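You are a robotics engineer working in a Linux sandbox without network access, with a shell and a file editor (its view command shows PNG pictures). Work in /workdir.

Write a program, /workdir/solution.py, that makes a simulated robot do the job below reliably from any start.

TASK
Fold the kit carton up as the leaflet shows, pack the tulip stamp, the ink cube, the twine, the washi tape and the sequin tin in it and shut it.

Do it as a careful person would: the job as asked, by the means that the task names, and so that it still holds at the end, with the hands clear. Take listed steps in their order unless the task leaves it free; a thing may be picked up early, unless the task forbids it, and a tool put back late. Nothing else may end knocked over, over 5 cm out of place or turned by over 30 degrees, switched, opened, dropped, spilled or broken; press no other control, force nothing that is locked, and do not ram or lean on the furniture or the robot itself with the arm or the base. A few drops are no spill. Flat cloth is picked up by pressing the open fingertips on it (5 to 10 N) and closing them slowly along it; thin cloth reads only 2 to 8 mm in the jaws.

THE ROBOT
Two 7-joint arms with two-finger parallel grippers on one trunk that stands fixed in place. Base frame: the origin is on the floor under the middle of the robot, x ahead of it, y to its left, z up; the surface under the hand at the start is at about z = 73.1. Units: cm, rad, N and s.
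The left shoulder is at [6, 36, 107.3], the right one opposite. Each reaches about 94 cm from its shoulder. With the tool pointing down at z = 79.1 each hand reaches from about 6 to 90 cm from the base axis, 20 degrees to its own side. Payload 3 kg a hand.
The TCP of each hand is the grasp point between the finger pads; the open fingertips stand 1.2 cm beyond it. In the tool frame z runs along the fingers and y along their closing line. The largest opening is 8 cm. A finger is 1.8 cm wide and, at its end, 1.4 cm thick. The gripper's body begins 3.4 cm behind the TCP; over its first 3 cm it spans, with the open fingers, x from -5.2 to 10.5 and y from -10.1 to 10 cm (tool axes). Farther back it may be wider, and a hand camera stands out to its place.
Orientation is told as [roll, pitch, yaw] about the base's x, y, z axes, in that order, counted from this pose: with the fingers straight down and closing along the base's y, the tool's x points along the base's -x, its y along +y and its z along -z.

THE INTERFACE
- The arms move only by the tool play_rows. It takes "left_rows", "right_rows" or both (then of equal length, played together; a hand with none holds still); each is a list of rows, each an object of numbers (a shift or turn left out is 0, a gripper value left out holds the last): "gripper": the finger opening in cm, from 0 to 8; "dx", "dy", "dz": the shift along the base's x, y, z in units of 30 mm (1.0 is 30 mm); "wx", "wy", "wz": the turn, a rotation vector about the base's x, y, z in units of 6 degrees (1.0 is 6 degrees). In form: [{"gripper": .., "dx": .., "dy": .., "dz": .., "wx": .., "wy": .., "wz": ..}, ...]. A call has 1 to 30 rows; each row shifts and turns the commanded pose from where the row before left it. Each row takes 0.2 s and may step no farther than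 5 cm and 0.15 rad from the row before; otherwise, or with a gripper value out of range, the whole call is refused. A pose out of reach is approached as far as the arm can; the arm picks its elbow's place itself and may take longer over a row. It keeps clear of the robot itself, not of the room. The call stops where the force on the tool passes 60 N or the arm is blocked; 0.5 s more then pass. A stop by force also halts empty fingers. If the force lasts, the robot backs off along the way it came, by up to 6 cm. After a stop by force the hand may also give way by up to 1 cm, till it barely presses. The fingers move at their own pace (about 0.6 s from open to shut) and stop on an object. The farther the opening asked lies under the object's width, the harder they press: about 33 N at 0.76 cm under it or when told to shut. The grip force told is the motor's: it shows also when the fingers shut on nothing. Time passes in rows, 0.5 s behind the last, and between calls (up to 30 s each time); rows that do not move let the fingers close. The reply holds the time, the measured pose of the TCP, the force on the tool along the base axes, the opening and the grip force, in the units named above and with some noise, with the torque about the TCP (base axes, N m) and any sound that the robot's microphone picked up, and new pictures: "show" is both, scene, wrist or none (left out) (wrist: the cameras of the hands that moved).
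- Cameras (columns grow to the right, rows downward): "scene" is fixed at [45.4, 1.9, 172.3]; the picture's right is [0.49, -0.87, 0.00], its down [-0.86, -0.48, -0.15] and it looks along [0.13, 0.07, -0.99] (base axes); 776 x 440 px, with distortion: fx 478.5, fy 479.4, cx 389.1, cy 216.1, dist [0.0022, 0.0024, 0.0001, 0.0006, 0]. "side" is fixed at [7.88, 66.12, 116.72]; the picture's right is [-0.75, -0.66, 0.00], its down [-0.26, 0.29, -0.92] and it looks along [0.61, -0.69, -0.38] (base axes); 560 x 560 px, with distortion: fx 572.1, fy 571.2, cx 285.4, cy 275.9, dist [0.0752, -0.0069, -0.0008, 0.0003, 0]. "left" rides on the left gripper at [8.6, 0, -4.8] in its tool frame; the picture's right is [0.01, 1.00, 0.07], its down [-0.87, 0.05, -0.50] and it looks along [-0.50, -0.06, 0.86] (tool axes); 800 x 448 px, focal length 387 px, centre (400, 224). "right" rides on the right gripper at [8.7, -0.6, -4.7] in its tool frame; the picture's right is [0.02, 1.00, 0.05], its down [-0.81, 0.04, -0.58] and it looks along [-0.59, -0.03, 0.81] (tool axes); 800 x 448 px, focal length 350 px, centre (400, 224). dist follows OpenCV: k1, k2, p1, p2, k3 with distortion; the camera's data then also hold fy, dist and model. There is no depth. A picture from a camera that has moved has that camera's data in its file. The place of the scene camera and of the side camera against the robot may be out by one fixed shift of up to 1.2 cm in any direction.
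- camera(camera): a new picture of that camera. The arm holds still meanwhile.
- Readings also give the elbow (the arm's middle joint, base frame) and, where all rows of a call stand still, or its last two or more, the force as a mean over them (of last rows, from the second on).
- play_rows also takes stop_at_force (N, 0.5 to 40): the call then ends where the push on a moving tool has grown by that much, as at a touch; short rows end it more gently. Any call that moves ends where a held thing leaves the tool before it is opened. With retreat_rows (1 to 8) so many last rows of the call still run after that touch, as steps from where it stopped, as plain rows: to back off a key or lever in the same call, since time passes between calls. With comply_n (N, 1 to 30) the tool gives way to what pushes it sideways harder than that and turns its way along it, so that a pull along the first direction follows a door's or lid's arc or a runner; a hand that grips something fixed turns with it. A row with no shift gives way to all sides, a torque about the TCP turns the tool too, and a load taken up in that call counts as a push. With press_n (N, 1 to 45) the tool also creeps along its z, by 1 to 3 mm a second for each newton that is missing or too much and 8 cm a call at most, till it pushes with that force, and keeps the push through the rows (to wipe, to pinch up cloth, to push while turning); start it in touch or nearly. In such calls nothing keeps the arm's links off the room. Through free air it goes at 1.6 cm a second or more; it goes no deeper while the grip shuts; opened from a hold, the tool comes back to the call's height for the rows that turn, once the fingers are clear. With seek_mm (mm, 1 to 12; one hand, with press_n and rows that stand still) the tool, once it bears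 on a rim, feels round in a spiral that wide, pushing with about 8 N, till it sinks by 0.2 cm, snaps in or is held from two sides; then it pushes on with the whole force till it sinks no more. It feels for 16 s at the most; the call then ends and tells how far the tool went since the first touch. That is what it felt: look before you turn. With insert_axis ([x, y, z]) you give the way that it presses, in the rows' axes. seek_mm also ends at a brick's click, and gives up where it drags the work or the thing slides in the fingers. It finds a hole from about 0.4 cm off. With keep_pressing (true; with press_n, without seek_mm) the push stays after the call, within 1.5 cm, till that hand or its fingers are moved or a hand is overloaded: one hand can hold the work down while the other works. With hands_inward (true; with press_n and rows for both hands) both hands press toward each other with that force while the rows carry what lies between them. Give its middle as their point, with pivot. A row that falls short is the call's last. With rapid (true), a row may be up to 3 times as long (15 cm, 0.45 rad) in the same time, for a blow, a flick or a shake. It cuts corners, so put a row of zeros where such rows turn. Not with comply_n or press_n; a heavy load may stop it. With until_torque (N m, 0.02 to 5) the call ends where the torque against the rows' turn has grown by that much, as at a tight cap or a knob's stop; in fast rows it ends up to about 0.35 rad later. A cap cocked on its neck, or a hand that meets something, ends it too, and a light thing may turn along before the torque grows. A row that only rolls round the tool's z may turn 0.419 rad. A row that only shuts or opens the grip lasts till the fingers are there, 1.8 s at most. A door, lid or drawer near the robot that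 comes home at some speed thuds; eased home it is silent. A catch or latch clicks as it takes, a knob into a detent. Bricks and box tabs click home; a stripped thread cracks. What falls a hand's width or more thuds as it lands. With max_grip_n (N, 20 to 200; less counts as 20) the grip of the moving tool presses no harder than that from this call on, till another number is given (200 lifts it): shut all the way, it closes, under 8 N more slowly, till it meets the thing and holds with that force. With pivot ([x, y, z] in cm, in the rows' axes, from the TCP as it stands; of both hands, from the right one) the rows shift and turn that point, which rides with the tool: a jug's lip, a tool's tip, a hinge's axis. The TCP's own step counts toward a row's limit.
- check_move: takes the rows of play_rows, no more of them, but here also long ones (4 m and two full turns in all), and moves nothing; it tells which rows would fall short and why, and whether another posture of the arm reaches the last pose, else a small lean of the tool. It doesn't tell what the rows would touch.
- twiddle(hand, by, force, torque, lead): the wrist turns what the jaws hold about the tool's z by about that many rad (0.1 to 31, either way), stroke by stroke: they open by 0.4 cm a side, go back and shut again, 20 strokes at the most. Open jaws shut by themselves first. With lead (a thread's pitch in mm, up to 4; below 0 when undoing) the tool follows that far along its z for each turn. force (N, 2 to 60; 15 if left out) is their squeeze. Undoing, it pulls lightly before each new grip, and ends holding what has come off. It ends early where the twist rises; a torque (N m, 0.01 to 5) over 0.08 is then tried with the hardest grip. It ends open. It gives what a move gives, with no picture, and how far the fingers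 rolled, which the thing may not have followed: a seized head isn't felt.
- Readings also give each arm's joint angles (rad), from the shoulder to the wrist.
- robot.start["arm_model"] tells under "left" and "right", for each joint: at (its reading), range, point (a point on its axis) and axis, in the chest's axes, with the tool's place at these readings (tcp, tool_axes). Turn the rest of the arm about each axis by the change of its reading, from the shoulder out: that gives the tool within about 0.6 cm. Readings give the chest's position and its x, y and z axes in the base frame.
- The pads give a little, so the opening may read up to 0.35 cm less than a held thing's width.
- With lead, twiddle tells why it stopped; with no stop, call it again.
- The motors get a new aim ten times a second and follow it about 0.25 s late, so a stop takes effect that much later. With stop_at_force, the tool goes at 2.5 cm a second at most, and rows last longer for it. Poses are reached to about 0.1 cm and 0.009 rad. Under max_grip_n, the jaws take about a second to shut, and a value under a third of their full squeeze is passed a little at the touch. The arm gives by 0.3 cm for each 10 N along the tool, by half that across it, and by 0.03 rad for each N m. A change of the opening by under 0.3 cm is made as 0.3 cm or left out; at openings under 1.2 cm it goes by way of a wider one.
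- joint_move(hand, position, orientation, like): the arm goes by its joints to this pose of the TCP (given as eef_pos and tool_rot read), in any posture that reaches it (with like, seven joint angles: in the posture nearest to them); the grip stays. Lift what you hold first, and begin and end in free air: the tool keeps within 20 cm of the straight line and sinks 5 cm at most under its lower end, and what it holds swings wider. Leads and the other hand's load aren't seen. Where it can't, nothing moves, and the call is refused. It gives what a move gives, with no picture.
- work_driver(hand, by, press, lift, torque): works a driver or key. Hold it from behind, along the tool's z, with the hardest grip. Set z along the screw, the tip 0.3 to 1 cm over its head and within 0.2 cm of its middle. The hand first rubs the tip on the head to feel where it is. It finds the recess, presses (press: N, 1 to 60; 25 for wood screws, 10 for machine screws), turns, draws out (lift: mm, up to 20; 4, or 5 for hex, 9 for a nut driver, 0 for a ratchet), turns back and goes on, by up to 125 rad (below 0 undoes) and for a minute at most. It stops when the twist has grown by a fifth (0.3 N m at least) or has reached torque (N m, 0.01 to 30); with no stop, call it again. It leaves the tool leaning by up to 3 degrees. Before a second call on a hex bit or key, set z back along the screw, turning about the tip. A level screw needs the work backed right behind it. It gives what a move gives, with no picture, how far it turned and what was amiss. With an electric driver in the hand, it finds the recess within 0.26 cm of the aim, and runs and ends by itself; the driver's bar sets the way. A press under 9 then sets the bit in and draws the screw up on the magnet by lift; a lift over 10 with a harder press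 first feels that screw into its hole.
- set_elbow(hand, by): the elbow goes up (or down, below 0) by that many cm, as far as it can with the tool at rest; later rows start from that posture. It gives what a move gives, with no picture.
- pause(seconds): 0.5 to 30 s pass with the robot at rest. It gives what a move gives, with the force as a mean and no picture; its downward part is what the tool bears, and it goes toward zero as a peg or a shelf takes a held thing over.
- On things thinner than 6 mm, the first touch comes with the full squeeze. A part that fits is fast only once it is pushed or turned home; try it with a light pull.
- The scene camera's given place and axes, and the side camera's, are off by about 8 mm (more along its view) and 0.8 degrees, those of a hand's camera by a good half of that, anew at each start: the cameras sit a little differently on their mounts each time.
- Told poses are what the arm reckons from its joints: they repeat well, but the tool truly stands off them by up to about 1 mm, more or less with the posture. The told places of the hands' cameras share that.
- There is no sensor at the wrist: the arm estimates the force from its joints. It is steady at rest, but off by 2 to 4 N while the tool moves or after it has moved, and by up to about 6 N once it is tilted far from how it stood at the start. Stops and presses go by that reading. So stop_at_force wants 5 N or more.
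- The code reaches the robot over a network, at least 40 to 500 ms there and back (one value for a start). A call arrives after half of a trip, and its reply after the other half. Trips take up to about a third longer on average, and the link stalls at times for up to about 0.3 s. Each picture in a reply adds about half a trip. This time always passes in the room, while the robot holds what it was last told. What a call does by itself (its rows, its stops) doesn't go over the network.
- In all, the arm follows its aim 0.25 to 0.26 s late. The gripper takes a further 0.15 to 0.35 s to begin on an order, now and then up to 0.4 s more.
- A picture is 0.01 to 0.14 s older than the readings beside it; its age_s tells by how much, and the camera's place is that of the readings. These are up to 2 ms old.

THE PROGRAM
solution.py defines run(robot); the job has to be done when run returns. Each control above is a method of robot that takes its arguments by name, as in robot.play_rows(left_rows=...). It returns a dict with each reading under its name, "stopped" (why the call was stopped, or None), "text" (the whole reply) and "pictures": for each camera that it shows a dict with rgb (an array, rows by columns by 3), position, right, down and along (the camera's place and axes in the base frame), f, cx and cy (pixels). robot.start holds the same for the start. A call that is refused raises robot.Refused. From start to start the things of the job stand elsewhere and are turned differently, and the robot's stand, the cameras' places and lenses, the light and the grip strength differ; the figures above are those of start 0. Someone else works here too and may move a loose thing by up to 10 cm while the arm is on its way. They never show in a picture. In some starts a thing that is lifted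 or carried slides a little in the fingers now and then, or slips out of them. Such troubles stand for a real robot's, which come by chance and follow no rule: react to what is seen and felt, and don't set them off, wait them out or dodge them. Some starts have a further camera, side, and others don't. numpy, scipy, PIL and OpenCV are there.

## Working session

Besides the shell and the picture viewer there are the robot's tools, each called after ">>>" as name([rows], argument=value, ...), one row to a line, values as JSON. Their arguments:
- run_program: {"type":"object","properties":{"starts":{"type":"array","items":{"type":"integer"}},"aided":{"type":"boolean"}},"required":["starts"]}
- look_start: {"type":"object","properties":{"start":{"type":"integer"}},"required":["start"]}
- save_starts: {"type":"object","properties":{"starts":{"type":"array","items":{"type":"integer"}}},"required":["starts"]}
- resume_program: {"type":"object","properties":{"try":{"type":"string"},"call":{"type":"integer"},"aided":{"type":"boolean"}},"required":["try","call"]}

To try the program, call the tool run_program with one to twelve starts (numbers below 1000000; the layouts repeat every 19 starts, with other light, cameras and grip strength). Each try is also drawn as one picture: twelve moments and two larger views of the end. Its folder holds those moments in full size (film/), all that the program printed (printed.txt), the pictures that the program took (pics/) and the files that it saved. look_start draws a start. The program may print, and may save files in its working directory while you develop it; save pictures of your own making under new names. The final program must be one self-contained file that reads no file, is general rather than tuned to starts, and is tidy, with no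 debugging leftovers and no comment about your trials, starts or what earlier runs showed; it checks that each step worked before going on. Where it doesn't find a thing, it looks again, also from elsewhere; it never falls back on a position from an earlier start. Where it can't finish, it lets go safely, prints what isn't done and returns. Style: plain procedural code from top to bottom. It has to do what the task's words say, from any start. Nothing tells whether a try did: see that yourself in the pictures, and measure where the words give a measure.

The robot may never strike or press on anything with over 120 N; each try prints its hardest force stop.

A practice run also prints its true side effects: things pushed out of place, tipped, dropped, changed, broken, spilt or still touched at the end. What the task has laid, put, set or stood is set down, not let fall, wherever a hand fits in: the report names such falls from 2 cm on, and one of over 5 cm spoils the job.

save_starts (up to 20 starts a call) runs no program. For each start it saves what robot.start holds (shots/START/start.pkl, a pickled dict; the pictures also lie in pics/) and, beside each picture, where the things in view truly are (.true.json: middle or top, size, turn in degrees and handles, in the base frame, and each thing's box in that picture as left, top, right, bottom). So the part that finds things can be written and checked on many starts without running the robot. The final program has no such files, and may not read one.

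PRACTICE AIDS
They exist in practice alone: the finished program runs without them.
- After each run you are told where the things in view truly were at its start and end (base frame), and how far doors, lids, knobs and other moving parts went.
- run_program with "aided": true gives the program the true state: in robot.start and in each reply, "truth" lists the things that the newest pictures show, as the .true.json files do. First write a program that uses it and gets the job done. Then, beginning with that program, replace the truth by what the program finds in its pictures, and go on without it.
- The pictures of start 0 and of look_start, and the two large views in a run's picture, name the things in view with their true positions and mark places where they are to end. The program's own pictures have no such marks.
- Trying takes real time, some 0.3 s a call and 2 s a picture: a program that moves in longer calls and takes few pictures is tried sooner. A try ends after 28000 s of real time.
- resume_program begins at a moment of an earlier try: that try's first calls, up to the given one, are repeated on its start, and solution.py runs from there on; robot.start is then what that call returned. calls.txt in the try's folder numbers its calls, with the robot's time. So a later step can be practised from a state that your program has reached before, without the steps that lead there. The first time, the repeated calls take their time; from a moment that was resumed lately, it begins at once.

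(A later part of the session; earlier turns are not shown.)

```bash
cd /workdir && cat dev/p4.py
```

```text
# ---------------------------------------------------------------- handling the things

def grip_place(at, axes):
    """Where the TCP goes so that the fingertips hold a thing at this point, clear of the table."""
    return np.insert(at, 2, job.state['z'] + .8 + .15 * abs(axes[2, 0]), -1) - axes[:, 2] * (.6, .6, TIP)


def clearance(points, height):
    """How far each row of points stays from the carton's edges that stand higher than this."""
    rims = carton_rims(job.state)[0]
    return cKDTree(np.vstack([rims[rims[:, 2] > job.state['z'] + height, :2], (999, 999)])).query(points)[0].min(1)


def grip_faults(hand, thing, places, axes, width, spare=0):
    """A measure of how much reach and room a hand lacks to grip a thing at each of these places."""
    others = vec(*[other.at for other in job.things.values() if other is not thing])
    fingers = places[:, None, :2] + np.outer((-1, -.7, .7, 1), (width / 2 + 2) * axes[:2, 1])
    gap = np.minimum(np.linalg.norm(fingers[:, :, None] - others, axis=-1).min((1, 2)) - 2, clearance(fingers, 2))
    room = np.minimum(room_for(places, axes), clearance(bulges(places, axes), 6) - 2) - 2 * spare
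    return vec(5 * (overreach(hand, places, axes) + spare), -room, (2 - room) / 6, 1.8 - gap + spare / 2).clip(0).sum(0)


def plan_grip(name):
    """The easiest grip on a thing: hand, axes and width. The hand leans only to reach farther."""
    thing, grips = job.things[name], []
    for hand, side in HANDS.items():
        distance = np.linalg.norm(thing.at - job.shoulders[hand][:2])
        for turn in range(-420, 421, 15):
            twist = wrist_twist(hand, thing.at, thing.yaw + turn)
            skew = abs(wrap(turn, 90)) * (len(thing.size) - 1)
            if skew > 15 or not -185 < twist < 90:
                continue
            width = thing.size[0 if abs(wrap(turn, 180)) > 45 else -1]
            for pitch in (0, -10, -18, 20, 33):
                axes = tool(thing.yaw + turn, pitch)
                faults = grip_faults(hand, thing, grip_place(thing.at[None], axes), axes, width)[0]
                cost = abs(twist) / 10 + distance / 2 + skew + abs(pitch) + 20 * bool(pitch) - 12 * width
                grips.append((cost + 60 * faults, hand, axes, width))
    return min(grips, key=lambda grip: grip[0])[1:]


def pick_up(name):
    """Look at a thing from close by and take it. Gives the hand and its axes."""
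    park()
    for _ in range(5):
        hand, axes, width = plan_grip(name)
        at = job.things[name].at
        park(**{other: 0 for other in HANDS if other != hand})
        travel(hand, grip_place(at, axes) - 12 * axes[:, 2], axes, 8)
        found = spot_things(snap(hand), at - 14, at + 14)
        debug_found(name, hand, axes, found)  #D
        if name not in found or found[name].score < .55:
            look_for([name])
            continue
        job.things[name] = found[name]
        if np.linalg.norm(job.things[name].at - at) < 2.5 and plan_grip(name)[0] == hand:
            break
    else:
        raise Trouble(f'the {name} was not seen clearly')
    hand, axes, width = plan_grip(name)
    place = grip_place(job.things[name].at, axes)
    travel(hand, place + 4 * Z, axes, width + 2.4, 12)
    go(hand, local(place, axes, width + 2.4), step=.4, stop_at_force=12)
    if not job.reply['stopped']:
        nudge(hand, opening=0, hold=5, max_grip_n=25)
    if not -.8 < job.reply[hand + '_finger_gap'] - width < 1.2:
        raise Trouble(f'the {name} was not gripped')
    job.held = SimpleNamespace(name=name, origin=(hand, place, axes))
    return hand, axes


def release(hand):
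    """Let go of a thing, and feel just above it that it doesn't cling to a pad."""
    place, axes, _ = local(*job.aim[hand])
    opening = job.reply[hand + '_finger_gap'] + 1
    for _ in range(8):
        go(hand, (place + .1 * Z, axes, opening), hold=3)
        go(hand, (place + 1.8 * Z, axes, opening))
        nudge(hand, opening=0, hold=4)
        if job.reply[hand + '_finger_gap'] < 1.4:
            break
        go(hand, (place + .1 * Z, axes, 0), (place - .3 * Z, axes, opening), step=.3, hold=3)
        dwell()
    nudge(hand, opening=opening, max_grip_n=200)


def set_down(hand, place, axes):
    """Carry the held thing to this pose of the TCP (base frame) and let go if it rests there. Tells whether it did."""
    travel(hand, place + 6.2 * Z, axes, 0, CARRY)
    go(hand, local(place + .8 * Z, axes, 0), step=.5, hold=2, stop_at_force=12)
    if job.reply['stopped']:
        raise Trouble(f'the {job.held.name} did not get down to its place')
    go(hand, local(place - .9 * Z, axes, 0), step=.15, stop_at_force=7)
    rests = bool(job.reply['stopped'])
    if rests:
        job.things[job.held.name].at = (place + .6 * axes[:, 2])[:2]
        job.held = None
        release(hand)
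    lift(hand, CARRY)
    return rests


def put_aside(hand, axes, taken):
    """Set the held thing down on the nearest bare spot that isn't taken and where it can be gripped upright."""
    thing = job.things[job.held.name]
    while job.held:
        points = PLAN[(cv2.erode(np.uint8(job.bare), disc(3.5 / COARSE)) > 0) & (job.room > 4) & ~taken]
        for other in job.things.values():
            points = points[(np.linalg.norm(points - other.at, axis=1) > 6) | (other is thing)]
        if not len(points):
            raise Trouble('there is no room on the table')
        spots = []
        for yaw in np.arange(-180, 61, 30) * HANDS[hand]:
            turn = yaw - heading(hand, axes)
            turned = rot(turn * Z) @ axes
            places = grip_place(points[:30000], turned)
            faults = sum(grip_faults(hand, thing, places, held, thing.size[-1], 1) for held in (turned, tool(yaw)))
            costs = np.linalg.norm(places[:, :2] - thing.at, axis=1) + abs(yaw) / 20 + 60 * faults
            spots.append((costs.min(), places[costs.argmin()], turned, turn))
        _, place, axes, turn = min(spots, key=lambda spot: spot[0])
        thing.yaw = wrap(thing.yaw + turn)
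        if not set_down(hand, place, axes):
            job.bare &= np.linalg.norm(PLAN - place[:2], axis=-1) > 15


def unpacked():
    """The things that have not been set in their slots, or have left them."""
    origin, axes = frame()
    return [name for name, slot in SLOTS.items()
            if name not in job.packed or np.linalg.norm((job.things[name].at - origin[:2]) @ axes[:2, :2] - slot) > 1.3]


def pack():
    """Set the things in their slots, carrying them round the raised lid."""
    for _ in range(12):
        keep_track()
        if not unpacked():
            break
        name = unpacked()[0]
        hand, axes = pick_up(name)
        if axes[2, 2] > -.999:
            put_aside(hand, axes, cv2.dilate(footprint(job.state), disc(13 / COARSE)) > 0)   # to take it upright
            continue
        origin, turn = frame()
        x, y, _ = local(*job.aim[hand])[0]
        if y > 0 and max(x, y) > 9:
            for via in (vec(20, y, CARRY), vec(20, 0, CARRY)):
                travel(hand, origin + turn @ via, turn @ tool(0), 0, CARRY)
        axes = tool(-90 * HANDS[hand] if abs(SLOTS[name][1]) > 2 else 0)
        if set_down(hand, grip_place((origin + turn @ vec(*SLOTS[name], 0))[:2], DOWN) + (CARD + .05) * Z, turn @ axes):
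            job.packed.append(name)
    picture = view('right', frame()[0], frame()[1] @ tool(0, 30), 34)
    found = spot_things(picture, frame()[0][:2] - 10, frame()[0][:2] + 10)
    debug_found('all', 'right', DOWN, found)  #D
    job.things.update(found)
    if len(found) < len(THINGS):
        look_for(THINGS.keys() - found.keys())
    if unpacked():
        raise Trouble('not in the carton: ' + ', '.join(unpacked()))


# ---------------------------------------------------------------- laying the blank out

def work_pose():
    """Where the blank is folded: across the robot along the table's front edge, the flap near its left end."""
    x, y = job.table.corner + job.table.axes @ (13, 36.5)
    return {**job.state, 'x': max(x, 52), 'y': y, 'yaw': job.table.yaw / 2}


def blank_path():
    """Poses that take the blank to its place. In a half turn the lid goes round by the front."""
    goal = work_pose()
    turn = wrap(goal['yaw'] - job.state['yaw'] + 90) - 90
    path = []
    for f in np.linspace(0, 1, 21):
        yaw = job.state['yaw'] + f * turn
        at = middle(job.state) + min(1, f * max(1, abs(turn) / 50)) * (middle(goal) - middle(job.state))
        x, y, _ = at - rot(yaw * Z) @ (7.3 * Y)
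        path.append({**job.state, 'x': x, 'y': y, 'yaw': yaw})
    return path


def make_room():
    """Move the things that lie on the blank, in its way, or where the hands will work."""
    for _ in range(12):
        keep_track()
        path = blank_path()
        origin, axes = frame(path[-1])
        taken = (abs((PLAN - origin[:2]) @ axes[:2, :2] - (0, 4)) < (20.5, 35)).all(-1)
        taken |= cv2.dilate(np.max([footprint(state) for state in path], 0), disc(4.5 / COARSE)) > 0
        names = [name for name in THINGS if sample(np.uint8(taken), cells(job.things[name].at[None]))[0]]
        if not names:
            return
        hand, axes = pick_up(max(names, key=lambda name: job.things[name].at[1]))
        put_aside(hand, axes, cv2.dilate(np.uint8(taken), disc(1.5 / COARSE)) > 0)
    raise Trouble('the things are still in the way')


def nest(hand, side, end, path):
    """How shut fingertips sit in a nook of the blank's outline, and for how many poses of the path they can follow.

    The nooks are beside the inner wall (end -1) and between ear and wing (end 1).
    """
    if end < 0:
        points, normals = vec((7.85, -15.5), (10, -14.2)), vec((1, 0), (0, -1))
        stances = [(yaw, 0) for yaw in range(0, 360, 15)] + [(270, -15), (90 - 90 * side, -15)]
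    else:
        points, normals = vec((10.3, 16), (10, 14.2)), vec((.82, -.57), (0, 1))
        stances = [(yaw, 0) for yaw in range(0, 360, 90)]
    points, normals, nests = points * (side, 1), normals * (side, 1), []
    for yaw, pitch in stances:
        axes = tool(yaw, pitch)
        tips = vec(*[axes @ vec(i * .9, j * 1.4, TIP) for i in (1, -1) for j in (1, -1)])
        offsets = (points * normals).sum(1) - (tips[:, :2] @ normals.T).min(0) + .15
        place = vec(*np.linalg.solve(normals, offsets), .16 - tips[:, 2].min())
        track = [(origin + turned @ place, turned @ axes) for origin, turned in map(frame, path)]
        room, short, turn, twist = vec(*[(room_for(at[None], held)[0], overreach(hand, at, held), heading(hand, held),
                                          wrist_twist(hand, at, heading(hand, held))) for at, held in track]).T
        fine = (room > .5) & (short < 0) & (abs(turn - turn[0]) < 270) & (abs(twist + 50) < 170)
        count = np.argmin(np.append(fine, False))
        cost = (abs(twist + 50) + 60 * (3 - room).clip(0))[:count + 1].max()
        cost += 40 * (bool(yaw % 90 or pitch) + (end > 0) * abs(axes[1, 1]))
        nests.append(SimpleNamespace(place=place, axes=axes, out=vec(*np.linalg.solve(normals, (.5, .5)), 0),
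                                     count=count, cost=cost, aside=vec(*[at[1] for at, _ in track])))
    return min(nests, key=lambda found: (-found.count, found.cost))


def plan_stroke(path):
    """The two nests on opposite sides that take the blank farthest along the path, and the poses it gets through."""
    for pairs, least in ((((1, -1), (-1, 1)), 5), (((1, 1),), 12)):
        strokes = []
        for side in (1, -1):
            for ends in pairs:
                nests = {'left': nest('left', side, ends[0], path), 'right': nest('right', -side, ends[1], path)}
                apart = nests['left'].aside - nests['right'].aside
                count = min(*[n.count for n in nests.values()], np.argmin(np.append(apart > least, False)))
                strokes.append((count, 3 * apart[:count + 1].min() - sum(n.cost for n in nests.values()), nests))
        count, _, nests = max(strokes, key=lambda stroke: stroke[:2])
        if count > 1:
            return nests, path[:count]
    raise Trouble('the hands cannot get at the blank')


def lay_out():
    """Slide the blank to its place, caged between the fingertips of both hands."""
    def at_nests(*offsets):
        return {hand: [(n.place + out * n.out + up * Z, n.axes, 0) for out, up in offsets] for hand, n in nests.items()}

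    for _ in range(7):
        make_room()
        path = blank_path()
        if abs(path[-1]['yaw'] - path[0]['yaw']) < 4 and np.linalg.norm(frame(path[-1])[0] - frame()[0]) < 1.3:
            return
        nests, path = plan_stroke(path)
        park()
        for hand, n in nests.items():
            come(hand, n.place + n.out + 14 * Z, n.axes, 0)
        look('left')
        if np.linalg.norm(frame()[0] - frame(path[0])[0]) < 1:
            move(at_nests((1, 1)))
            move(at_nests((1, 0), (0, 0)), step=.3)
            move({hand: [local(origin + axes @ n.place, axes @ n.axes, 0) for origin, axes in map(frame, path)]
                  for hand, n in nests.items()}, step=.8)
            job.state = path[-1]
            move(at_nests((1, 0), (1, 1), (1, 14)))
            look('left')
    raise Trouble('the blank would not slide to its place')
```

```bash
cd /workdir && cat dev/p5.py dev/p6.py
```

```text
# ---------------------------------------------------------------- folding

def corner(axes, way):
    """From the TCP to the lowest edge of the shut fingertips, on their side that faces against way."""
    low = min((axes @ vec(i * .85, j * 1.4, TIP) for i in (1, -1) for j in (1, -1)), key=lambda c: c[2] + c @ way)
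    return way * (low @ way) + Z * low[2]


def hold_down(hand, x, y, axes, depth=1.2):
    """Press the card on the table with open fingertips."""
    place = vec(x, y, CARD - corner(axes, X)[2])
    go(hand, (vec(x, y, 12), axes, 8), (place + Z, axes, 8))
    go(hand, (place - depth * Z, axes, 8), step=.3, hold=2)


def require(hand, least, *panels):
    """Check that these panels are folded at least so far."""
    look(hand, *panels)
    for name in panels:
        if job.state[name] < least:
            raise Trouble(f'the {name} stands at only {job.state[name]:.0f} degrees')


def break_crease(hand, name, crease, width, axes, first=24, second=45):
    """Push against a flat panel's edge and lift it by friction, twice, so that it stays a little up."""
    way = PANELS[name][2]
    axes = rot(2 * np.cross(Z, way)) @ axes

    def at(out, height):
        return vec(*crease, height) + out * way - corner(axes, way), axes, 0

    def load(push, force):
        go(hand, at(width + .3, .5), at(width + .2, .03), at(width - push, .03), step=.3)
        for _ in range(3):
            felt = job.reply[hand + '_contact_force'] @ frame()[1] @ way
            if felt > force:
                break
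            push += min(.6, (force + 3 - felt) / 14)
            go(hand, at(width - push, .03), step=.3)
        return push

    go(hand, at(width + 1, 11))
    look(hand, name)
    for _ in range(3):
        if job.state[name] > 11:
            return
        go(hand, at(width + 1, 1))
        push = load(.45, 8)
        go(hand, *[at(width * c - push, width * s) for c, s in map(cos_sin, np.linspace(3, first, 8))])
        go(hand, at(width + 1, 1.5), at(width + 1, .6), step=.5)
        push = load(max(.4, push - .3), 5)
        go(hand, *[at(width * c - push + .14 * s, width * s - .4) for c, s in map(cos_sin, np.linspace(7, second, 12))],
           step=.4)
        job.state[name] = .6 * (second - 15)
        go(hand, at(width + 1, width * cos_sin(second)[1]), at(width + 1, 11), step=1.2)
        look(hand, name)
    require(hand, 9, name)


def fold_over(hand, name, crease, width, axes, angle, tilt):
    """Push a panel over to this angle and keep it there; it springs back to three fifths of that."""
    way = PANELS[name][2]

    def at(out, height):
        tilted = axes @ rot(tilt * np.clip(1.5 * (width - out) / width, 0, 1) * Y)
        return vec(*crease, height) + out * way - corner(tilted, way), tilted, 0

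    def behind(angle):
        c, s = cos_sin(angle)
        if angle < 90:
            return at(width * c - .15 * s, max(.3, width * s - .9))
        return at((width - 1) * c - .15 * s, .15 + (width - 1) * s - .05 * c)

    go(hand, at(width + 1, 11))
    look(hand)
    go(hand, at(width + 1, 1.3))
    go(hand, at(width + 1, .3), *map(behind, np.linspace(17, 90, 14)), *map(behind, np.linspace(90, angle, 12)), step=.6)
    dwell()
    job.state[name] = .57 * angle
    go(hand, *map(behind, np.linspace(angle, 90, 6)), at(1.5, width), at(1.5, 11), step=1.2)


def raise_sides():
    sides = [s for s in ENDS if job.state[ENDS[s] + ' side'] < 70]
    park(left=.5, right=1.4)
    come('left', vec(0, 13, 14), tool(90, 35), 8)
    come('right', vec(-12, -15, 14), tool(90, -20), 0)
    look('right')
    hold_down('left', 0, 2, tool(90, 35))
    for s in sides:
        if job.state[ENDS[s] + ' side'] < 12:
            go('right', (vec(12 * s, -15, 14), tool(90, -20), 0))
            break_crease('right', ENDS[s] + ' side', (8.17 * s, -6.5), WALL, tool(90, -15))
            go('right', (vec(12 * s, -15, 14), tool(90, -20), 0))
    go('right', (vec(-12, -15, 14), tool(90, -20), 0))
    lift('left')
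    hold_down('left', -.7, 10.5, tool(0, 5))
    for s in sides:
        fold_over('right', ENDS[s] + ' side', (8.17 * s, -7), WALL, tool(90, -20), 163, -10)
        job.state.update({ENDS[s] + ' front ear': -25, ENDS[s] + ' back ear': -25})     # the floor levers them outward
    go('right', (vec(0, -14, 16), tool(90, -15), 8))
    lift('left')
    require('right', 70, 'near side', 'far side')


def fold_ear(hand, name, side, end):
    """Sweep an ear inward with one finger, then pinch it against its side wall."""
    def behind(angle, out=0, rise=0):
        c, s = cos_sin(angle)
        ear, face = vec(-side * s, end * c, 0), vec(side * c, end * s, 0)
        c, s = cos_sin(np.clip(angle, 5, 90))
        axes = tool(np.degrees(np.arctan2(-end * s, -side * c)), -10)
        tip = vec(8.17 * side, 8.32 * end, 1.5 + rise) + 3.9 * ear + (.15 + out) * face
        return tip - 4 * vec(-side * s, end * c, 0) - axes @ vec(-.85, 0, TIP), axes, 8

    go(hand, behind(5, 5, 9), behind(5, 5))
    go(hand, *map(behind, np.linspace(5, 133, 20)), step=.8)
    place, axes, _ = behind(133)
    inward = (7.53 * side - place[0]) * X
    go(hand, *[(place + f * inward, axes, 8 - 6.26 * f) for f in np.linspace(.1, 1, 10)], hold=4)
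    dwell()
    job.state[name] = 90
    go(hand, (place, axes, 3), *map(behind, (133, 120, 105, 90, 80)), behind(80, rise=9), step=1.5)


def fold_front_ears():
    come('left', vec(0, 18, 13), tool(0, 5), 8)
    come('right', vec(0, -14, 16), tool(90, -15), 8)
    look('right')
    hold_down('left', 0, 18, tool(0, 5))
    for s in (1, -1):
        if job.state[ENDS[s] + ' front ear'] < 60:
            look('right')
            fold_ear('right', ENDS[s] + ' front ear', s, -1)
    go('right', (vec(0, -16, 16), tool(90, -15), 8))
    lift('left')
    require('right', 60, 'near front ear', 'far front ear')


def fold_back_ears():
    come('right', vec(0, -14, 16), tool(90, -15), 8)
    come('left', vec(-8, 22, 14), tool(0, -10), 8)
    look('right')
    hold_down('right', 0, -12, tool(90, -20))
    for s in (-1, 1):
        if job.state[ENDS[s] + ' back ear'] < 60:
            look('left')
            fold_ear('left', ENDS[s] + ' back ear', s, 1)
    go('left', (vec(0, 20, 16), tool(-45, 0), 8))
    lift('right')
    require('left', 60, 'near back ear', 'far back ear')


def on_front(wall, top, reach):
    """A point on the outside of the inner wall, with the front wall and the wall top at these angles."""
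    point = vec(0, -8.68, CARD / 2)
    for angle, length in ((wall, WALL), (wall + min(top - 8, 92), .66), (wall + top, reach)):
        c, s = cos_sin(angle)
        point = point + length * vec(0, -c, s)
    return point - CARD / 2 * vec(0, s, c)


def raise_front():
    def tip_at(point, lean=2):
        axes = tool(0, 0, lean)
        return point - axes @ vec(0, 1.4, TIP), axes, 0

    def behind(wall, top=42):
        point = on_front(wall, top, 4.86) - 1.3 * Z if wall + top < 88 else on_front(wall, top, 3.56)
        return tip_at(point + .2 * Y, 2 + .35 * max(0, wall - 46))

    come('left', vec(0, 12, 13), tool(0, 5), 8)
    come('right', vec(0, -22, 14), tool(0, 5), 0)
    look('right')
    hold_down('left', -.2, 11.5, tool(0, 5))
    if job.state['front'] < 10:
        break_crease('right', 'top', (0, -13.9), 5.4, tool(0, 5), second=62)
    go('right', tip_at(vec(0, -20.2, 6)), tip_at(vec(0, -20.2, 2)))
    go('right', tip_at(vec(0, -20.2, .7)), *[behind(0, top) for top in (22, 28, 35)],
       *map(behind, np.linspace(3, 91, 22)), step=.7)
    dwell()
    job.state.update(front=54, top=20, inner=3)
    go('right', *[behind(*angles) for angles in np.linspace((90, 42), (45, 18), 8)], tip_at(vec(0, -17, 12)), step=1)
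    go('right', (vec(0, -18, 16), tool(0), 6))
    lift('left')
    require('right', 35, 'front')


def inner_finger_at(point, opening):
    """A waypoint with the jaws astride the front wall."""
    return point - opening / 2 * Y + TIP * Z, tool(0), opening


def roll_inner_wall():
    """Push the front wall upright and the inner wall over the ears, till both are between the jaws."""
    def pushing(first, last, count):
        return [inner_finger_at(on_front(wall, top, 4) - 1.4 * Y, 6) for wall, top in np.linspace(first, last, count)]

    if job.state['top'] + job.state['inner'] < 75:
        go('right', (vec(0, -21, 13), tool(0), 6))
        go('right', *pushing((42, 18), (90, 45), 14), *pushing((91, 50), (91, 93), 10),
           *pushing((91, 90), (91, 62), 6), *pushing((91, 62), (91, 90), 6), step=.7)
        go('right', *[inner_finger_at(on_front(91, *bend), 6) for bend in np.linspace((93, 2.7), (125, 3.4), 8)])
        go('right', *[inner_finger_at(on_front(90, 125, 3.4), opening) for opening in np.linspace(6, 4, 6)])
    else:
        go('right', inner_finger_at(vec(0, -5, 11), 8))
        go('right', inner_finger_at(vec(0, -5, 3), 8), *[inner_finger_at(vec(0, y - 8.9, 4.5), y) for y in np.linspace(8, 4, 9)],
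           inner_finger_at(on_front(90, 125, 3.4), 4), step=.6)
    job.state.update(top=50, inner=55)


def lock_front():
    """Squeeze the inner wall against the ears, which brings its tabs over their slots, and press it home."""
    come('left', vec(0, 19, 13), tool(0, 5), 8)
    come('right', vec(0, -18, 16), tool(0), 6)
    look('right')
    hold_down('left', -.4, 19, tool(0, 5))
    look('right')
    if not job.clicks:
        roll_inner_wall()
        points = [on_front(90, *bend) for bend in np.linspace((125, 3.4), (155, 4.4), 14)]
        go('right', *[inner_finger_at(point, point[1] + 9.13) for point in points], hold=2)
    for grip, depth in ((20, .3), (25, .5), (30, .7)):
        if job.clicks:
            break
        squeeze = np.linspace((job.aim['right'][2], 1.2), (.9, 1.6), 7)     # rising, as the tabs ride over the floor
        go('right', *[inner_finger_at(vec(0, opening - 8.87, z), opening) for opening, z in squeeze], hold=0)
        nudge('right', opening=0, hold=5, max_grip_n=grip)
        go('right', inner_finger_at(vec(0, -8.6, 1.2), 0), inner_finger_at(vec(0, -8.6, -depth), 0), step=.2, hold=2)
        go('right', inner_finger_at(vec(0, -8.35, -depth), 1.25), step=.2, hold=5)
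        go('right', inner_finger_at(vec(0, -7.87, 1.2), 1.6), step=.3, hold=2)
    if not job.clicks:
        raise Trouble('the tabs did not click')
    job.state.update({'front': 90, 'top': 82, 'inner': 98, 'near side': 90, 'far side': 90})
    free_tray()
    lift('left')
    require('right', 80, 'front')
    job.locked = ['near side', 'far side', 'near front ear', 'far front ear', 'front', 'top', 'inner']


def tray_pose():
    """Where the tray is finished: drawn a little to the right, so that its lid lies between the arms."""
    goal = work_pose()
    return {**goal, 'y': np.clip(-8, goal['y'] - 9, goal['y']), 'yaw': 0}


def hold_tray():
    """Grip the front wall with the right hand and draw the tray to its place."""
    come('right', vec(0, -8.35, 14), tool(0), 4)
    look('right', 'back')
    go('right', (vec(0, -8.35, 10), tool(0), 4), (vec(0, -8.35, 3.7), tool(0), 4))
    nudge('right', opening=0, hold=4, max_grip_n=25)
    if not .3 < job.reply['right_finger_gap'] < 1.6:
        raise Trouble('the front wall was not gripped')
    job.state = tray_pose()
    tip_tray(0)


def tip_tray(angle):
    go('right', (-8.83 * Y + rot(angle * X) @ vec(0, .48, 3.7), tool(0, 0, angle), 0), step=1, turn=2)


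def free_tray():
    """Let go of the front wall and press on it with the palm, since a grip lets its tabs work up in their slots."""
    nudge('right', opening=5, hold=3, max_grip_n=200)
    go('right', (vec(0, -8.35, .7), tool(0), 5), step=.25)
    dwell()
    lift('right', 16)


def on_lid(back, lid, along, inward=0):
    """A point so far along the lid and toward its inner side, with the back wall and the lid at these angles."""
    c, s = cos_sin(back + lid)
    return vec(0, 8.68, CARD / 2) + WALL * vec(0, *cos_sin(back)) + along * vec(0, c, s) + inward * vec(0, -s, c)


def behind_lid(back, lid, lean, along, away=0):
    """A waypoint with the open fingertips against the outside of the lid."""
    axes, face = tool(90, lean), vec(0, *cos_sin(back + lid + 90))
    return on_lid(back, lid, along, -CARD / 2 - away - .85 * abs(axes[:, 0] @ face)) - TIP * axes[:, 2], axes, 8


def raise_back():
    """Tip the tray so that the lid leaves the table, slip the fingers under it and push the back wall up."""
    lean, along = (62, 14) if job.state['flap'] > 30 else (55, 18.5)
    place, axes, _ = behind_lid(11, 0, lean, along)
    hold_tray()
    come('left', vec(0, 39, 18), tool(90, 20), 8)
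    go('left', (vec(0, 39, place[2]), axes, 8))
    tip_tray(14)
    go('left', (place, axes, 8), step=2)
    tip_tray(0)
    go('left', *[behind_lid(*angles, lean, along) for angles in np.linspace((11, 0), (90, 13), 20)])
    dwell()
    job.state['back'] = 35
    go('left', *[behind_lid(*angles, lean, along) for angles in np.linspace((90, 13), (18, 0), 16)],
       behind_lid(18, 0, lean, 25))
    free_tray()
    require('right', 18, 'back')


def lay_lid_back():
    """Press the lid on the table, where its wings and flap can be creased."""
    axes = tool(90, 20)
    way = [(on_lid(back, 0, 14, CARD / 2) - corner(axes, Y), axes, 8) for back in (*range(50, 4, -4), 4, 3, 2, 1, 0)]
    come('left', vec(0, 24, 23), axes, 8)
    go('left', *way)
    job.state['back'] = 3
    lift('left')


def fold_wings():
    wings = [s for s in ENDS if job.state[ENDS[s] + ' wing'] < 80]
    if job.state['back'] > 15:
        hold_tray()
        lay_lid_back()
        free_tray()
    park(left=.3, right=1)
    come('left', vec(0, 38, 16), tool(0, 5), 0)
    come('right', vec(0, 12, 16), tool(90, -18), 8)
    look('right')
    hold_down('right', 0, 16.3, tool(90, -18), 1.5)
    if job.state['flap'] < 12:
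        break_crease('left', 'flap', (0, 30.06), FLAP, tool(0, 5), 27, 50)
    for s in wings[::-1]:
        if job.state[ENDS[s] + ' wing'] < 12:
            go('left', (vec(12 * s, 36, 14), tool(90, 20), 0))
            break_crease('left', ENDS[s] + ' wing', (7.72 * s, 26.3), 4.18, tool(90, 20), 27, 50)
            go('left', (vec(12 * s, 36, 14), tool(90, 20), 0))
    lift('right', 6)
    hold_down('right', 0, 13.6, tool(90, -18))
    for s in wings:
        go('left', (vec(12 * s, 36, 14), tool(90, 20), 0))
        fold_over('left', ENDS[s] + ' wing', (7.72 * s, 25.5), 4.18, tool(90, 18), 166, 3)
        go('left', (vec(9 * s, 36, 14), tool(90, 20), 0))
    go('left', (vec(0, 36, 18), tool(90, 25), 8))
    lift('right', 16)
    require('left', 80, 'near wing', 'far wing')


def fold_flap():
    come('left', vec(0, 38, 14), tool(0), 0)
    if job.state['flap'] < 10:
        come('right', vec(0, 12, 16), tool(90, -18), 8)
        hold_down('right', 0, 16.3, tool(90, -18), 1.5)
        break_crease('left', 'flap', (0, 30.06), FLAP, tool(0, 5), 27, 50)
        lift('right', 16)
    hold_tray()
    fold_over('left', 'flap', (0, 30.06), FLAP, tool(0, 5), 95, 0)
    go('left', (vec(0, 36, 16), tool(0), 8))
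    free_tray()
    look('left', 'back')
    require('left', 35, 'flap')


def is_shut():
    """Look whether a shut carton fits the view from above better than an open one, then look at its lid from close by."""
    park()
    before, states = job.state, []
    for back, lid, flap in ((45, 20, 58), (88, 91, 88)):
        job.state = {**before, 'back': back, 'lid': lid, 'flap': flap}
        pictures = look('left', 'back')
        states.append(job.state)
    job.state = max(states, key=lambda state: agreement(pictures, state))
    come('right', vec(0, -10, 18), tool(0), 8)
    look('right', 'lid')
    return job.state['back'] + job.state['lid'] > 173


def shut():
    """The left hand swings the lid over; the right one steers the flap behind the front wall and presses it home."""
    def fingertip_at(point, roll=11, opening=4.4):
        axes = tool(0, 0, roll)
        return point - axes @ vec(0, -opening / 2, TIP), axes, opening

    def on_flap(lid, flap):
        c, s = cos_sin(flap)
        return fingertip_at(on_lid(90, lid, LID + 2.2 * c, 2.2 * s) + CARD / 2 * vec(0, *cos_sin(lid + flap)))

    def backing(y, z):
        return vec(0, y, z) - tool(90, 55) @ vec(.85, 0, TIP), tool(90, 55), 8

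    def backstop(y, z):
        return vec(0, y, z) - tool(90, -35) @ vec(-.85, 0, TIP), tool(90, -35), 8

    if is_shut():
        return park()
    if np.linalg.norm(frame(tray_pose())[0] - frame()[0]) > 3:
        hold_tray()
        nudge('right', opening=3, hold=3, max_grip_n=200)
    come('right', vec(0, -10, 18), tool(90, -18), 8)
    look('right')
    low = np.clip(job.state['back'] - 4, 12, 18)
    come('left', vec(0, 44, 22), tool(90, 20), 8)
    go('left', behind_lid(low, 0, 62, 28))
    go('right', backstop(-10.5, 9), backstop(-10.5, 3.8))
    go('right', backstop(-8.85, 3.8), step=.4)
    go('left', behind_lid(low, 0, 62, 14))
    go('left', *[behind_lid(*angles, 60, 14) for angles in np.linspace((low, 0), (90, 10), 20)])
    go('left', *[behind_lid(90, lid, 60, np.interp(lid, (30, 46), (14, 6))) for lid in (10, 15, 20, 25, *range(30, 47, 2))])
    go('left', *[behind_lid(90, lid, 68, 6) for lid in (46, 51, 56)])
    go('right', backstop(-10.5, 3.8), (vec(0, -14.2, 7.3), tool(90, -27), 8), step=.8)
    go('left', *[behind_lid(90, lid, 68, 6) for lid in (61, 66)])
    job.state.update(back=90, lid=63)
    place, axes, opening = on_flap(72, 60)
    go('right', (vec(0, -14.2, 16), tool(90, -27), opening), (place + vec(0, -4, 6), axes, opening),
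       (place + 4 * Z, axes, opening))
    go('right', on_flap(72, 60), step=.7)
    go('left', behind_lid(90, 66, 68, 6, 2), backing(12, 9), backing(12, 4.4), backing(8.85, 4.4), step=1)
    for first, last in (((72, 60), (72, 85)), ((72, 85), (72, 106)), ((72, 106), (79, 103))):
        go('right', *[on_flap(*angles) for angles in np.linspace(first, last, 6)])
    nudge('right', opening=8, hold=2)
    job.state.update(lid=90, flap=90)
    go('right', fingertip_at(vec(0, -11.5, 6.5), 8, 8), fingertip_at(vec(0, -11.5, 4.5), 8, 8), step=.5)
    dwell(4)
    stuck = measured('right')[0][2] > job.aim['right'][0][2] + .5
    lift('right', 18)
    go('left', backing(12, 4.4), backing(16, 12), step=1.5)
    if not is_shut() or stuck:
        raise Trouble('the lid did not go home')
    park()


# ---------------------------------------------------------------- the job

FOLDS = [raise_sides, fold_front_ears, fold_back_ears, raise_front, lock_front, raise_back, fold_wings, fold_flap, raise_back]


def let_go():
    """Put back what is held, free both hands and lift them clear."""
    dwell(2)
    held, job.held = job.held, None
    if held:
        hand, thing = held.origin[0], job.things[held.name]
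        thing.at, thing.doubt = measured(hand)[0][:2], 15
        if job.reply[hand + '_finger_gap'] > 1.4:
            job.held = held
            set_down(*held.origin)
    for hand in HANDS:
        if job.aim[hand][2] < 8:
            nudge(hand, opening=8, hold=4, max_grip_n=200)
    for hand in HANDS:
        lift(hand, 18)


def attempt(step, tries=5):
    """Do a step, and again if it goes wrong. Tells whether it worked."""
    for _ in range(tries):
        try:
            park()
            if step in FOLDS:
                make_room()
            step()
            return True
        except (Trouble, job.robot.Refused) as trouble:
            print(f'{step.__name__}: {trouble}')
            debug_trouble(trouble)  #D
        try:
            let_go()
        except (Trouble, job.robot.Refused) as trouble:
            print(f'letting go: {trouble}')
    return False


def run(robot):
    job.robot, job.reply = robot, robot.start
    job.clicks, job.held, job.things, job.locked, job.packed = 0, None, {}, [], []
    job.state = {'x': 0, 'y': 0, 'yaw': 0, 'z': 73, **dict.fromkeys(PANELS, 0),
                 **{(camera, i): 0 for camera in ('scene', *HANDS) for i in range(6)}}
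    job.room = np.full(PLAN.shape[:2], 99, np.float32)
    job.aim, job.mounts, job.shoulders = {}, {}, {}
    for hand in HANDS:
        (place, axes), camera = measured(hand), robot.start['pictures'][hand]
        job.aim[hand] = place, axes, 8
        job.mounts[hand] = (camera['position'] - place) @ axes, camera['along'] @ axes
        job.shoulders[hand] = vec(*robot.start['chest position']) + robot.start['arm_model'][hand]['point'][0]
    steps = [survey, lay_out, *FOLDS, pack, shut]
    steps = debug_steps(steps)  #D
    for i, step in enumerate(steps):
        if not attempt(step):
            print('Not done:', ', '.join(left.__name__ for left in steps[i:]))
            return
    print('The carton is folded, packed and shut.')
```

```bash
cd /workdir && cat b.sh sm.sh lg.sh x.sh; cat dev/dbg.py; cat dev/ed.py; cat dev/rv.py; ls runs | tail -12; ls runs/064_start90 | head -30
```

```text
#!/bin/bash
# dev build: b.sh "stop='x',troubles=1" [job file to resume]
cd /workdir; cat dev/p[1-6].py dev/dbg.py > solution.py; echo "CFG.update($1)" >> solution.py
[ -n "$2" ] && echo "CFG['resume']='$(cat $2)'" >> solution.py
python3 -m py_compile solution.py
#!/bin/bash
# summary of a batch
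for d in runs/$1*; do echo "== $d $(grep -c 'look.*break_crease' $d/log.txt) bite-looks; $(tail -1 $d/log.txt | cut -c1-30)"; grep -E "TROUBLE|heard: *[^c ]|STOP" $d/log.txt | grep -v "changed by as much" | sed -E 's/ L\[.*(STOP|heard)/ \1/' | cut -c1-170; python3 - $d <<'F'
import sys,re
for l in open(sys.argv[1]+'/log.txt'):
    m=re.search(r'^look.*err\[(.*?),(.*?)\] y(\S+)',l)
    if m and (max(abs(float(m[1])),abs(float(m[2])))>.33 or abs(float(m[3]))>1.2) or l.startswith('look') and any(abs(int(a)-int(b))>15 for a,b in re.findall(r'!\w+=(-?\d+)/(-?\d+)',l)): print(l.strip()[:150])
F
done
#!/bin/bash
# lg.sh RUN from to [L|R]: per-call lines, one hand only
awk -v a=$2 -v b=$3 '{for(i=1;i<=4;i++) if($i~/^n[0-9]+$/){n=substr($i,2)+0;break}} n>=a&&n<=b' runs/$1*/log.txt | grep -v "<park\|park:" | sed -E 's/ t[0-9]+ / /; s/<[a-z_]+:[0-9]+//; s/ y-?0 t0//' | case "$4" in L) sed -E 's/ R\[[^]]*\] F\[[^]]*\] g[0-9.-]+//';; R) sed -E 's/ L\[[^]]*\] F\[[^]]*\] g[0-9.-]+//';; *) cat;; esac | cut -c1-190
#!/bin/bash
# x.sh experiment.py jobfile : runs x() with the job's saved state
./b.sh "" $2; cat $1 >> solution.py; cat >> solution.py <<'F'
_ds=debug_steps
def debug_steps(steps):
    _ds(steps);job.aim={h:(*measured(h),job.reply[h+'_finger_gap'] if job.reply[h+'_grasp_force']<5 else 0) for h in HANDS};x();raise Halt
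F
python3 -m py_compile solution.py


# ---- development only
import pickle, json, sys, base64, zlib
AB={'left side':'near side','right side':'far side','left front ear':'near front ear','right front ear':'far front ear','left back ear':'near back ear','right back ear':'far back ear','front wall':'front','wall top':'top','inner wall':'inner','back wall':'back','lid':'lid','left lid wing':'near wing','right lid wing':'far wing','lid flap':'flap'}
SH=lambda k:''.join(w[0] for w in k.split()) if ' ' in k else k[:3]
D=SimpleNamespace(truth={},now={},n0=0,troubles=0,last={})
CFG=dict(stop=None,troubles=2,resume=None)
class Halt(BaseException): pass
def log(*a):
    with open('log.txt','a') as f: print(*a,file=f)
def N(): return job.robot._n+D.n0
def take(r):
    D.now={t['name']:t for t in r.get('truth') or []};D.truth.update(D.now)
_note,_snap,_run=note,snap,run
def r1(v,n=1): return ','.join(f'{x:.{n}f}' for x in v)
def note(reply):
    _note(reply);take(reply);f=sys._getframe(1);who=[]
    while f and f.f_code.co_name not in('attempt','wrapped','run'):
        if f.f_code.co_name not in('move','go','nudge'): who.append(f'{f.f_code.co_name}:{f.f_lineno}')
        f=f.f_back
    o,A=frame();s=f"  n{N()} t{reply['time']:.0f} {'<'.join(who[:2])}"
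    for h in HANDS: s+=f" {h[0].upper()}[{r1((measured(h)[0]-o)@A,2)}] F[{r1(reply[h+'_contact_force']@A,0)}] g{reply[h+'_finger_gap']}"
    c=D.now.get('kit carton')
    if c: s+=f" C[{r1((c['centre']-o)@A)}] y{wrap(c['yaw']-job.state['yaw']):.0f} t{c['tilt']}"
    for k,v in AB.items():
        t=D.now.get('kit carton '+k)
        if t and abs(t['now']-D.last.get(k,0))>1.5: s+=f" {SH(v)}={t['now']:.0f}";D.last[k]=t['now']
    for k in [*THINGS,'model window wall','wall rack','carton leaflet']:
        t=D.now.get(k)
        if t and np.linalg.norm(vec(*t['centre'])-D.last.setdefault(k,t['centre']))>.3: s+=f" {k[:4]}[{r1(t['centre']-job.state['z']*Z)}]t{t['tilt']}";D.last[k]=t['centre']
    if 'lock_front' in s and all('kit carton '+k in D.now for k in('front wall','wall top','inner wall')):
        a=np.cumsum([D.now['kit carton '+k]['now'] for k in('front wall','wall top','inner wall')]);s+=f" tab[{r1(vec(-8.68,.15)+sum(l*vec(*cos_sin(b))*(-1,1) for l,b in zip((5.1,.66,5.16),a)),2)}]"
    if reply['stopped']: s+=' STOP:'+reply['stopped'][11:100]
    s+=' '.join(re.findall('heard:.*',reply['text']))
    log(s)
    with open('replies.jsonl','a') as f: print(json.dumps({'n':N(),'who':who,**{k:v for k,v in reply.items() if k not in('pictures','truth')}},default=str),file=f)
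def snap(camera):
    r=job.robot.camera(camera=camera);take(r);return {**r['pictures'][camera],'name':camera,'truth':D.now}
def debug_look(seen,pictures):
    s=f'look n{N()} {sys._getframe(2).f_code.co_name} seen{seen:.0f}';T={k:v for p in pictures for k,v in p['truth'].items()};c=T.get('kit carton');o,A=frame()
    if c: s+=f" err[{r1(((o-c['centre'])@A)[:2],2)}] y{wrap(job.state['yaw']-c['yaw']):.1f}"
    for k,v in AB.items():
        t=T.get('kit carton '+k,{}).get('now')
        if t is not None and abs(t-job.state[v])>(10 if v in('top','inner') else 7): s+=f" !{SH(v)}={job.state[v]:.0f}/{t:.0f}"
        elif abs(job.state[v]-D.last.get(v+'_',0))>5: s+=f" {SH(v)}={job.state[v]:.0f}";D.last[v+'_']=job.state[v]
    log(s)
    with open('looks.jsonl','a') as f: print(json.dumps({'n':N(),'who':sys._getframe(2).f_code.co_name,'truth':T,'state':[[k,float(v)] for k,v in job.state.items()]}),file=f)
def debug_found(name,hand,axes,found):
    log(f'found n{N()}',name,hand,f'yaw{heading(hand,axes):.0f} lean{np.degrees(np.arccos(min(1,-axes[2,2]))):.0f}',*[f"{k[:4]}:{t.score:.2f}"+(f"/{np.linalg.norm(t.at-D.truth[k]['centre'][:2]):.2f}" if k in D.truth else f'@{r1(t.at)}') for k,t in found.items()])
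def debug_trouble(t):
    log(f'TROUBLE n{N()}',str(t)[:150]);D.troubles+=1
    if D.troubles>=CFG['troubles']: raise Halt
def debug_steps(steps):
    take(job.robot.start);first=0
    if CFG['resume']:
        first,D.n0,saved=pickle.loads(zlib.decompress(base64.b64decode(CFG['resume'])));vars(job).update(saved);D.n0-=job.robot._n
        for t in job.things.values(): t.doubt=getattr(t,'doubt',2)
        for h in HANDS:
            if np.linalg.norm(measured(h)[0]-job.aim[h][0])>2.6: job.aim[h]=(*measured(h),job.reply[h+'_finger_gap'])
    def wrap_step(i,step):
        def wrapped():
            saved={k:v for k,v in vars(job).items() if k not in('robot','reply','pictures')}
            open(f'job{i:02}_{N()}.b64','wb').write(base64.b64encode(zlib.compress(pickle.dumps((i,N(),saved)))))
            log(f"STEP {i} {step.__name__} n{N()} t{job.reply['time']:.0f} at",r1([job.state[k] for k in('x','y','yaw','z')],2))
            if CFG['stop'] in(i,step.__name__): raise Halt
            step()
        wrapped.__name__=step.__name__
        if step in FOLDS: FOLDS.append(wrapped)
        return wrapped
    return [wrap_step(i,s) for i,s in enumerate(steps)][first:]
def run(robot):
    if CFG['resume']:
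        for h in HANDS: robot.start['pictures'].setdefault(h,{'position':Z,'along':Z})
        robot.start.setdefault('arm_model',{h:{'point':[Z]} for h in HANDS})
    try: _run(robot);log('END',N(),job.reply['time'])
    except Halt: pass
def sub(f,a,b):
    f=f'/workdir/dev/{f}.py';s=open(f).read();assert s.count(a)==1,(s.count(a),a);open(f,'w').write(s.replace(a,b))
def fn(f,name,text):
    f=f'/workdir/dev/{f}.py';s=open(f).read();a=s.index(f'\ndef {name}(')+1;b=s.find('\n\n\n',a);b=len(s)-1 if b<0 else b;open(f,'w').write(s[:a]+text.strip('\n')+s[b:])
# view a run's looks: rv.py RUN n n ... -> v/o.png
import sys,glob,os
sys.path.insert(0,'/workdir');from mont import mont
exec(open('/workdir/solution.py').read())
def pic(f):
    p=json.load(open(f[:-4]+'.json'));p={k:np.array(v) if isinstance(v,list) else v for k,v in p.items()};p['rgb']=cv2.imread(f)[...,::-1].copy();p['name']=f[:-4].split('_')[-1];return p
def cams(d):
    C=[int(l.split()[0]) for l in open(d+'/calls.txt') if l.split()[-1]=='camera'];F=sorted((f for f in glob.glob(d+'/pics/*.png') if '/000_' not in f),key=lambda f:int(os.path.basename(f).split('_')[0]))
    return dict(zip(C[::-1],F[::-1]))
def looks(d):
    F=cams(d);L={}
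    for l in open(d+'/looks.jsonl'):
        l=json.loads(l);l['state']={tuple(k) if isinstance(k,list) else k:v for k,v in l['state']};l['files']=[F[k] for k in sorted(F) if k<l['n']][-2:];L[l['n']]=l
    return L
def overlay(p,state,crop=True):
    job.state=state
    if 'edges' not in p: mark_card(p)
    k=3 if p['name']=='scene' else 1;im=cv2.resize(p['rgb'][...,::-1],None,fx=k,fy=k,interpolation=cv2.INTER_CUBIC);px=project(p,carton_rims(state),state)
    face,index,found,normals,w=match(p,state,.2)
    for q,ww in zip(px[face,index],w): cv2.circle(im,tuple(np.round((q+.5)*k*8).astype(int).tolist()),12,(0,255,0) if ww>0 else (0,0,255),-1,cv2.LINE_AA,3)
    if k>1: c=np.clip((px[0].mean(0)*k).astype(int)-(400,224),0,None);im=im[c[1]:c[1]+448,c[0]:c[0]+800]
    return im
if __name__=='__main__':
    L=looks(sys.argv[1]);mont([overlay(pic(f),L[int(n)]['state']) for n in sys.argv[2:] for f in L[int(n)]['files']],'/workdir/v/o.png',2,700)
062_start83
062_start84
062_start85
062_start86
062_start88
063_start88
064_start86
064_start90
064_start91
064_start93
064_start94
064_start97
calls.txt
film
film.png
job00_3.b64
job01_102.b64
job01_126.b64
job01_150.b64
job01_41.b64
log.txt
looks.jsonl
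pics
printed.txt
replies.jsonl
solution.py
```

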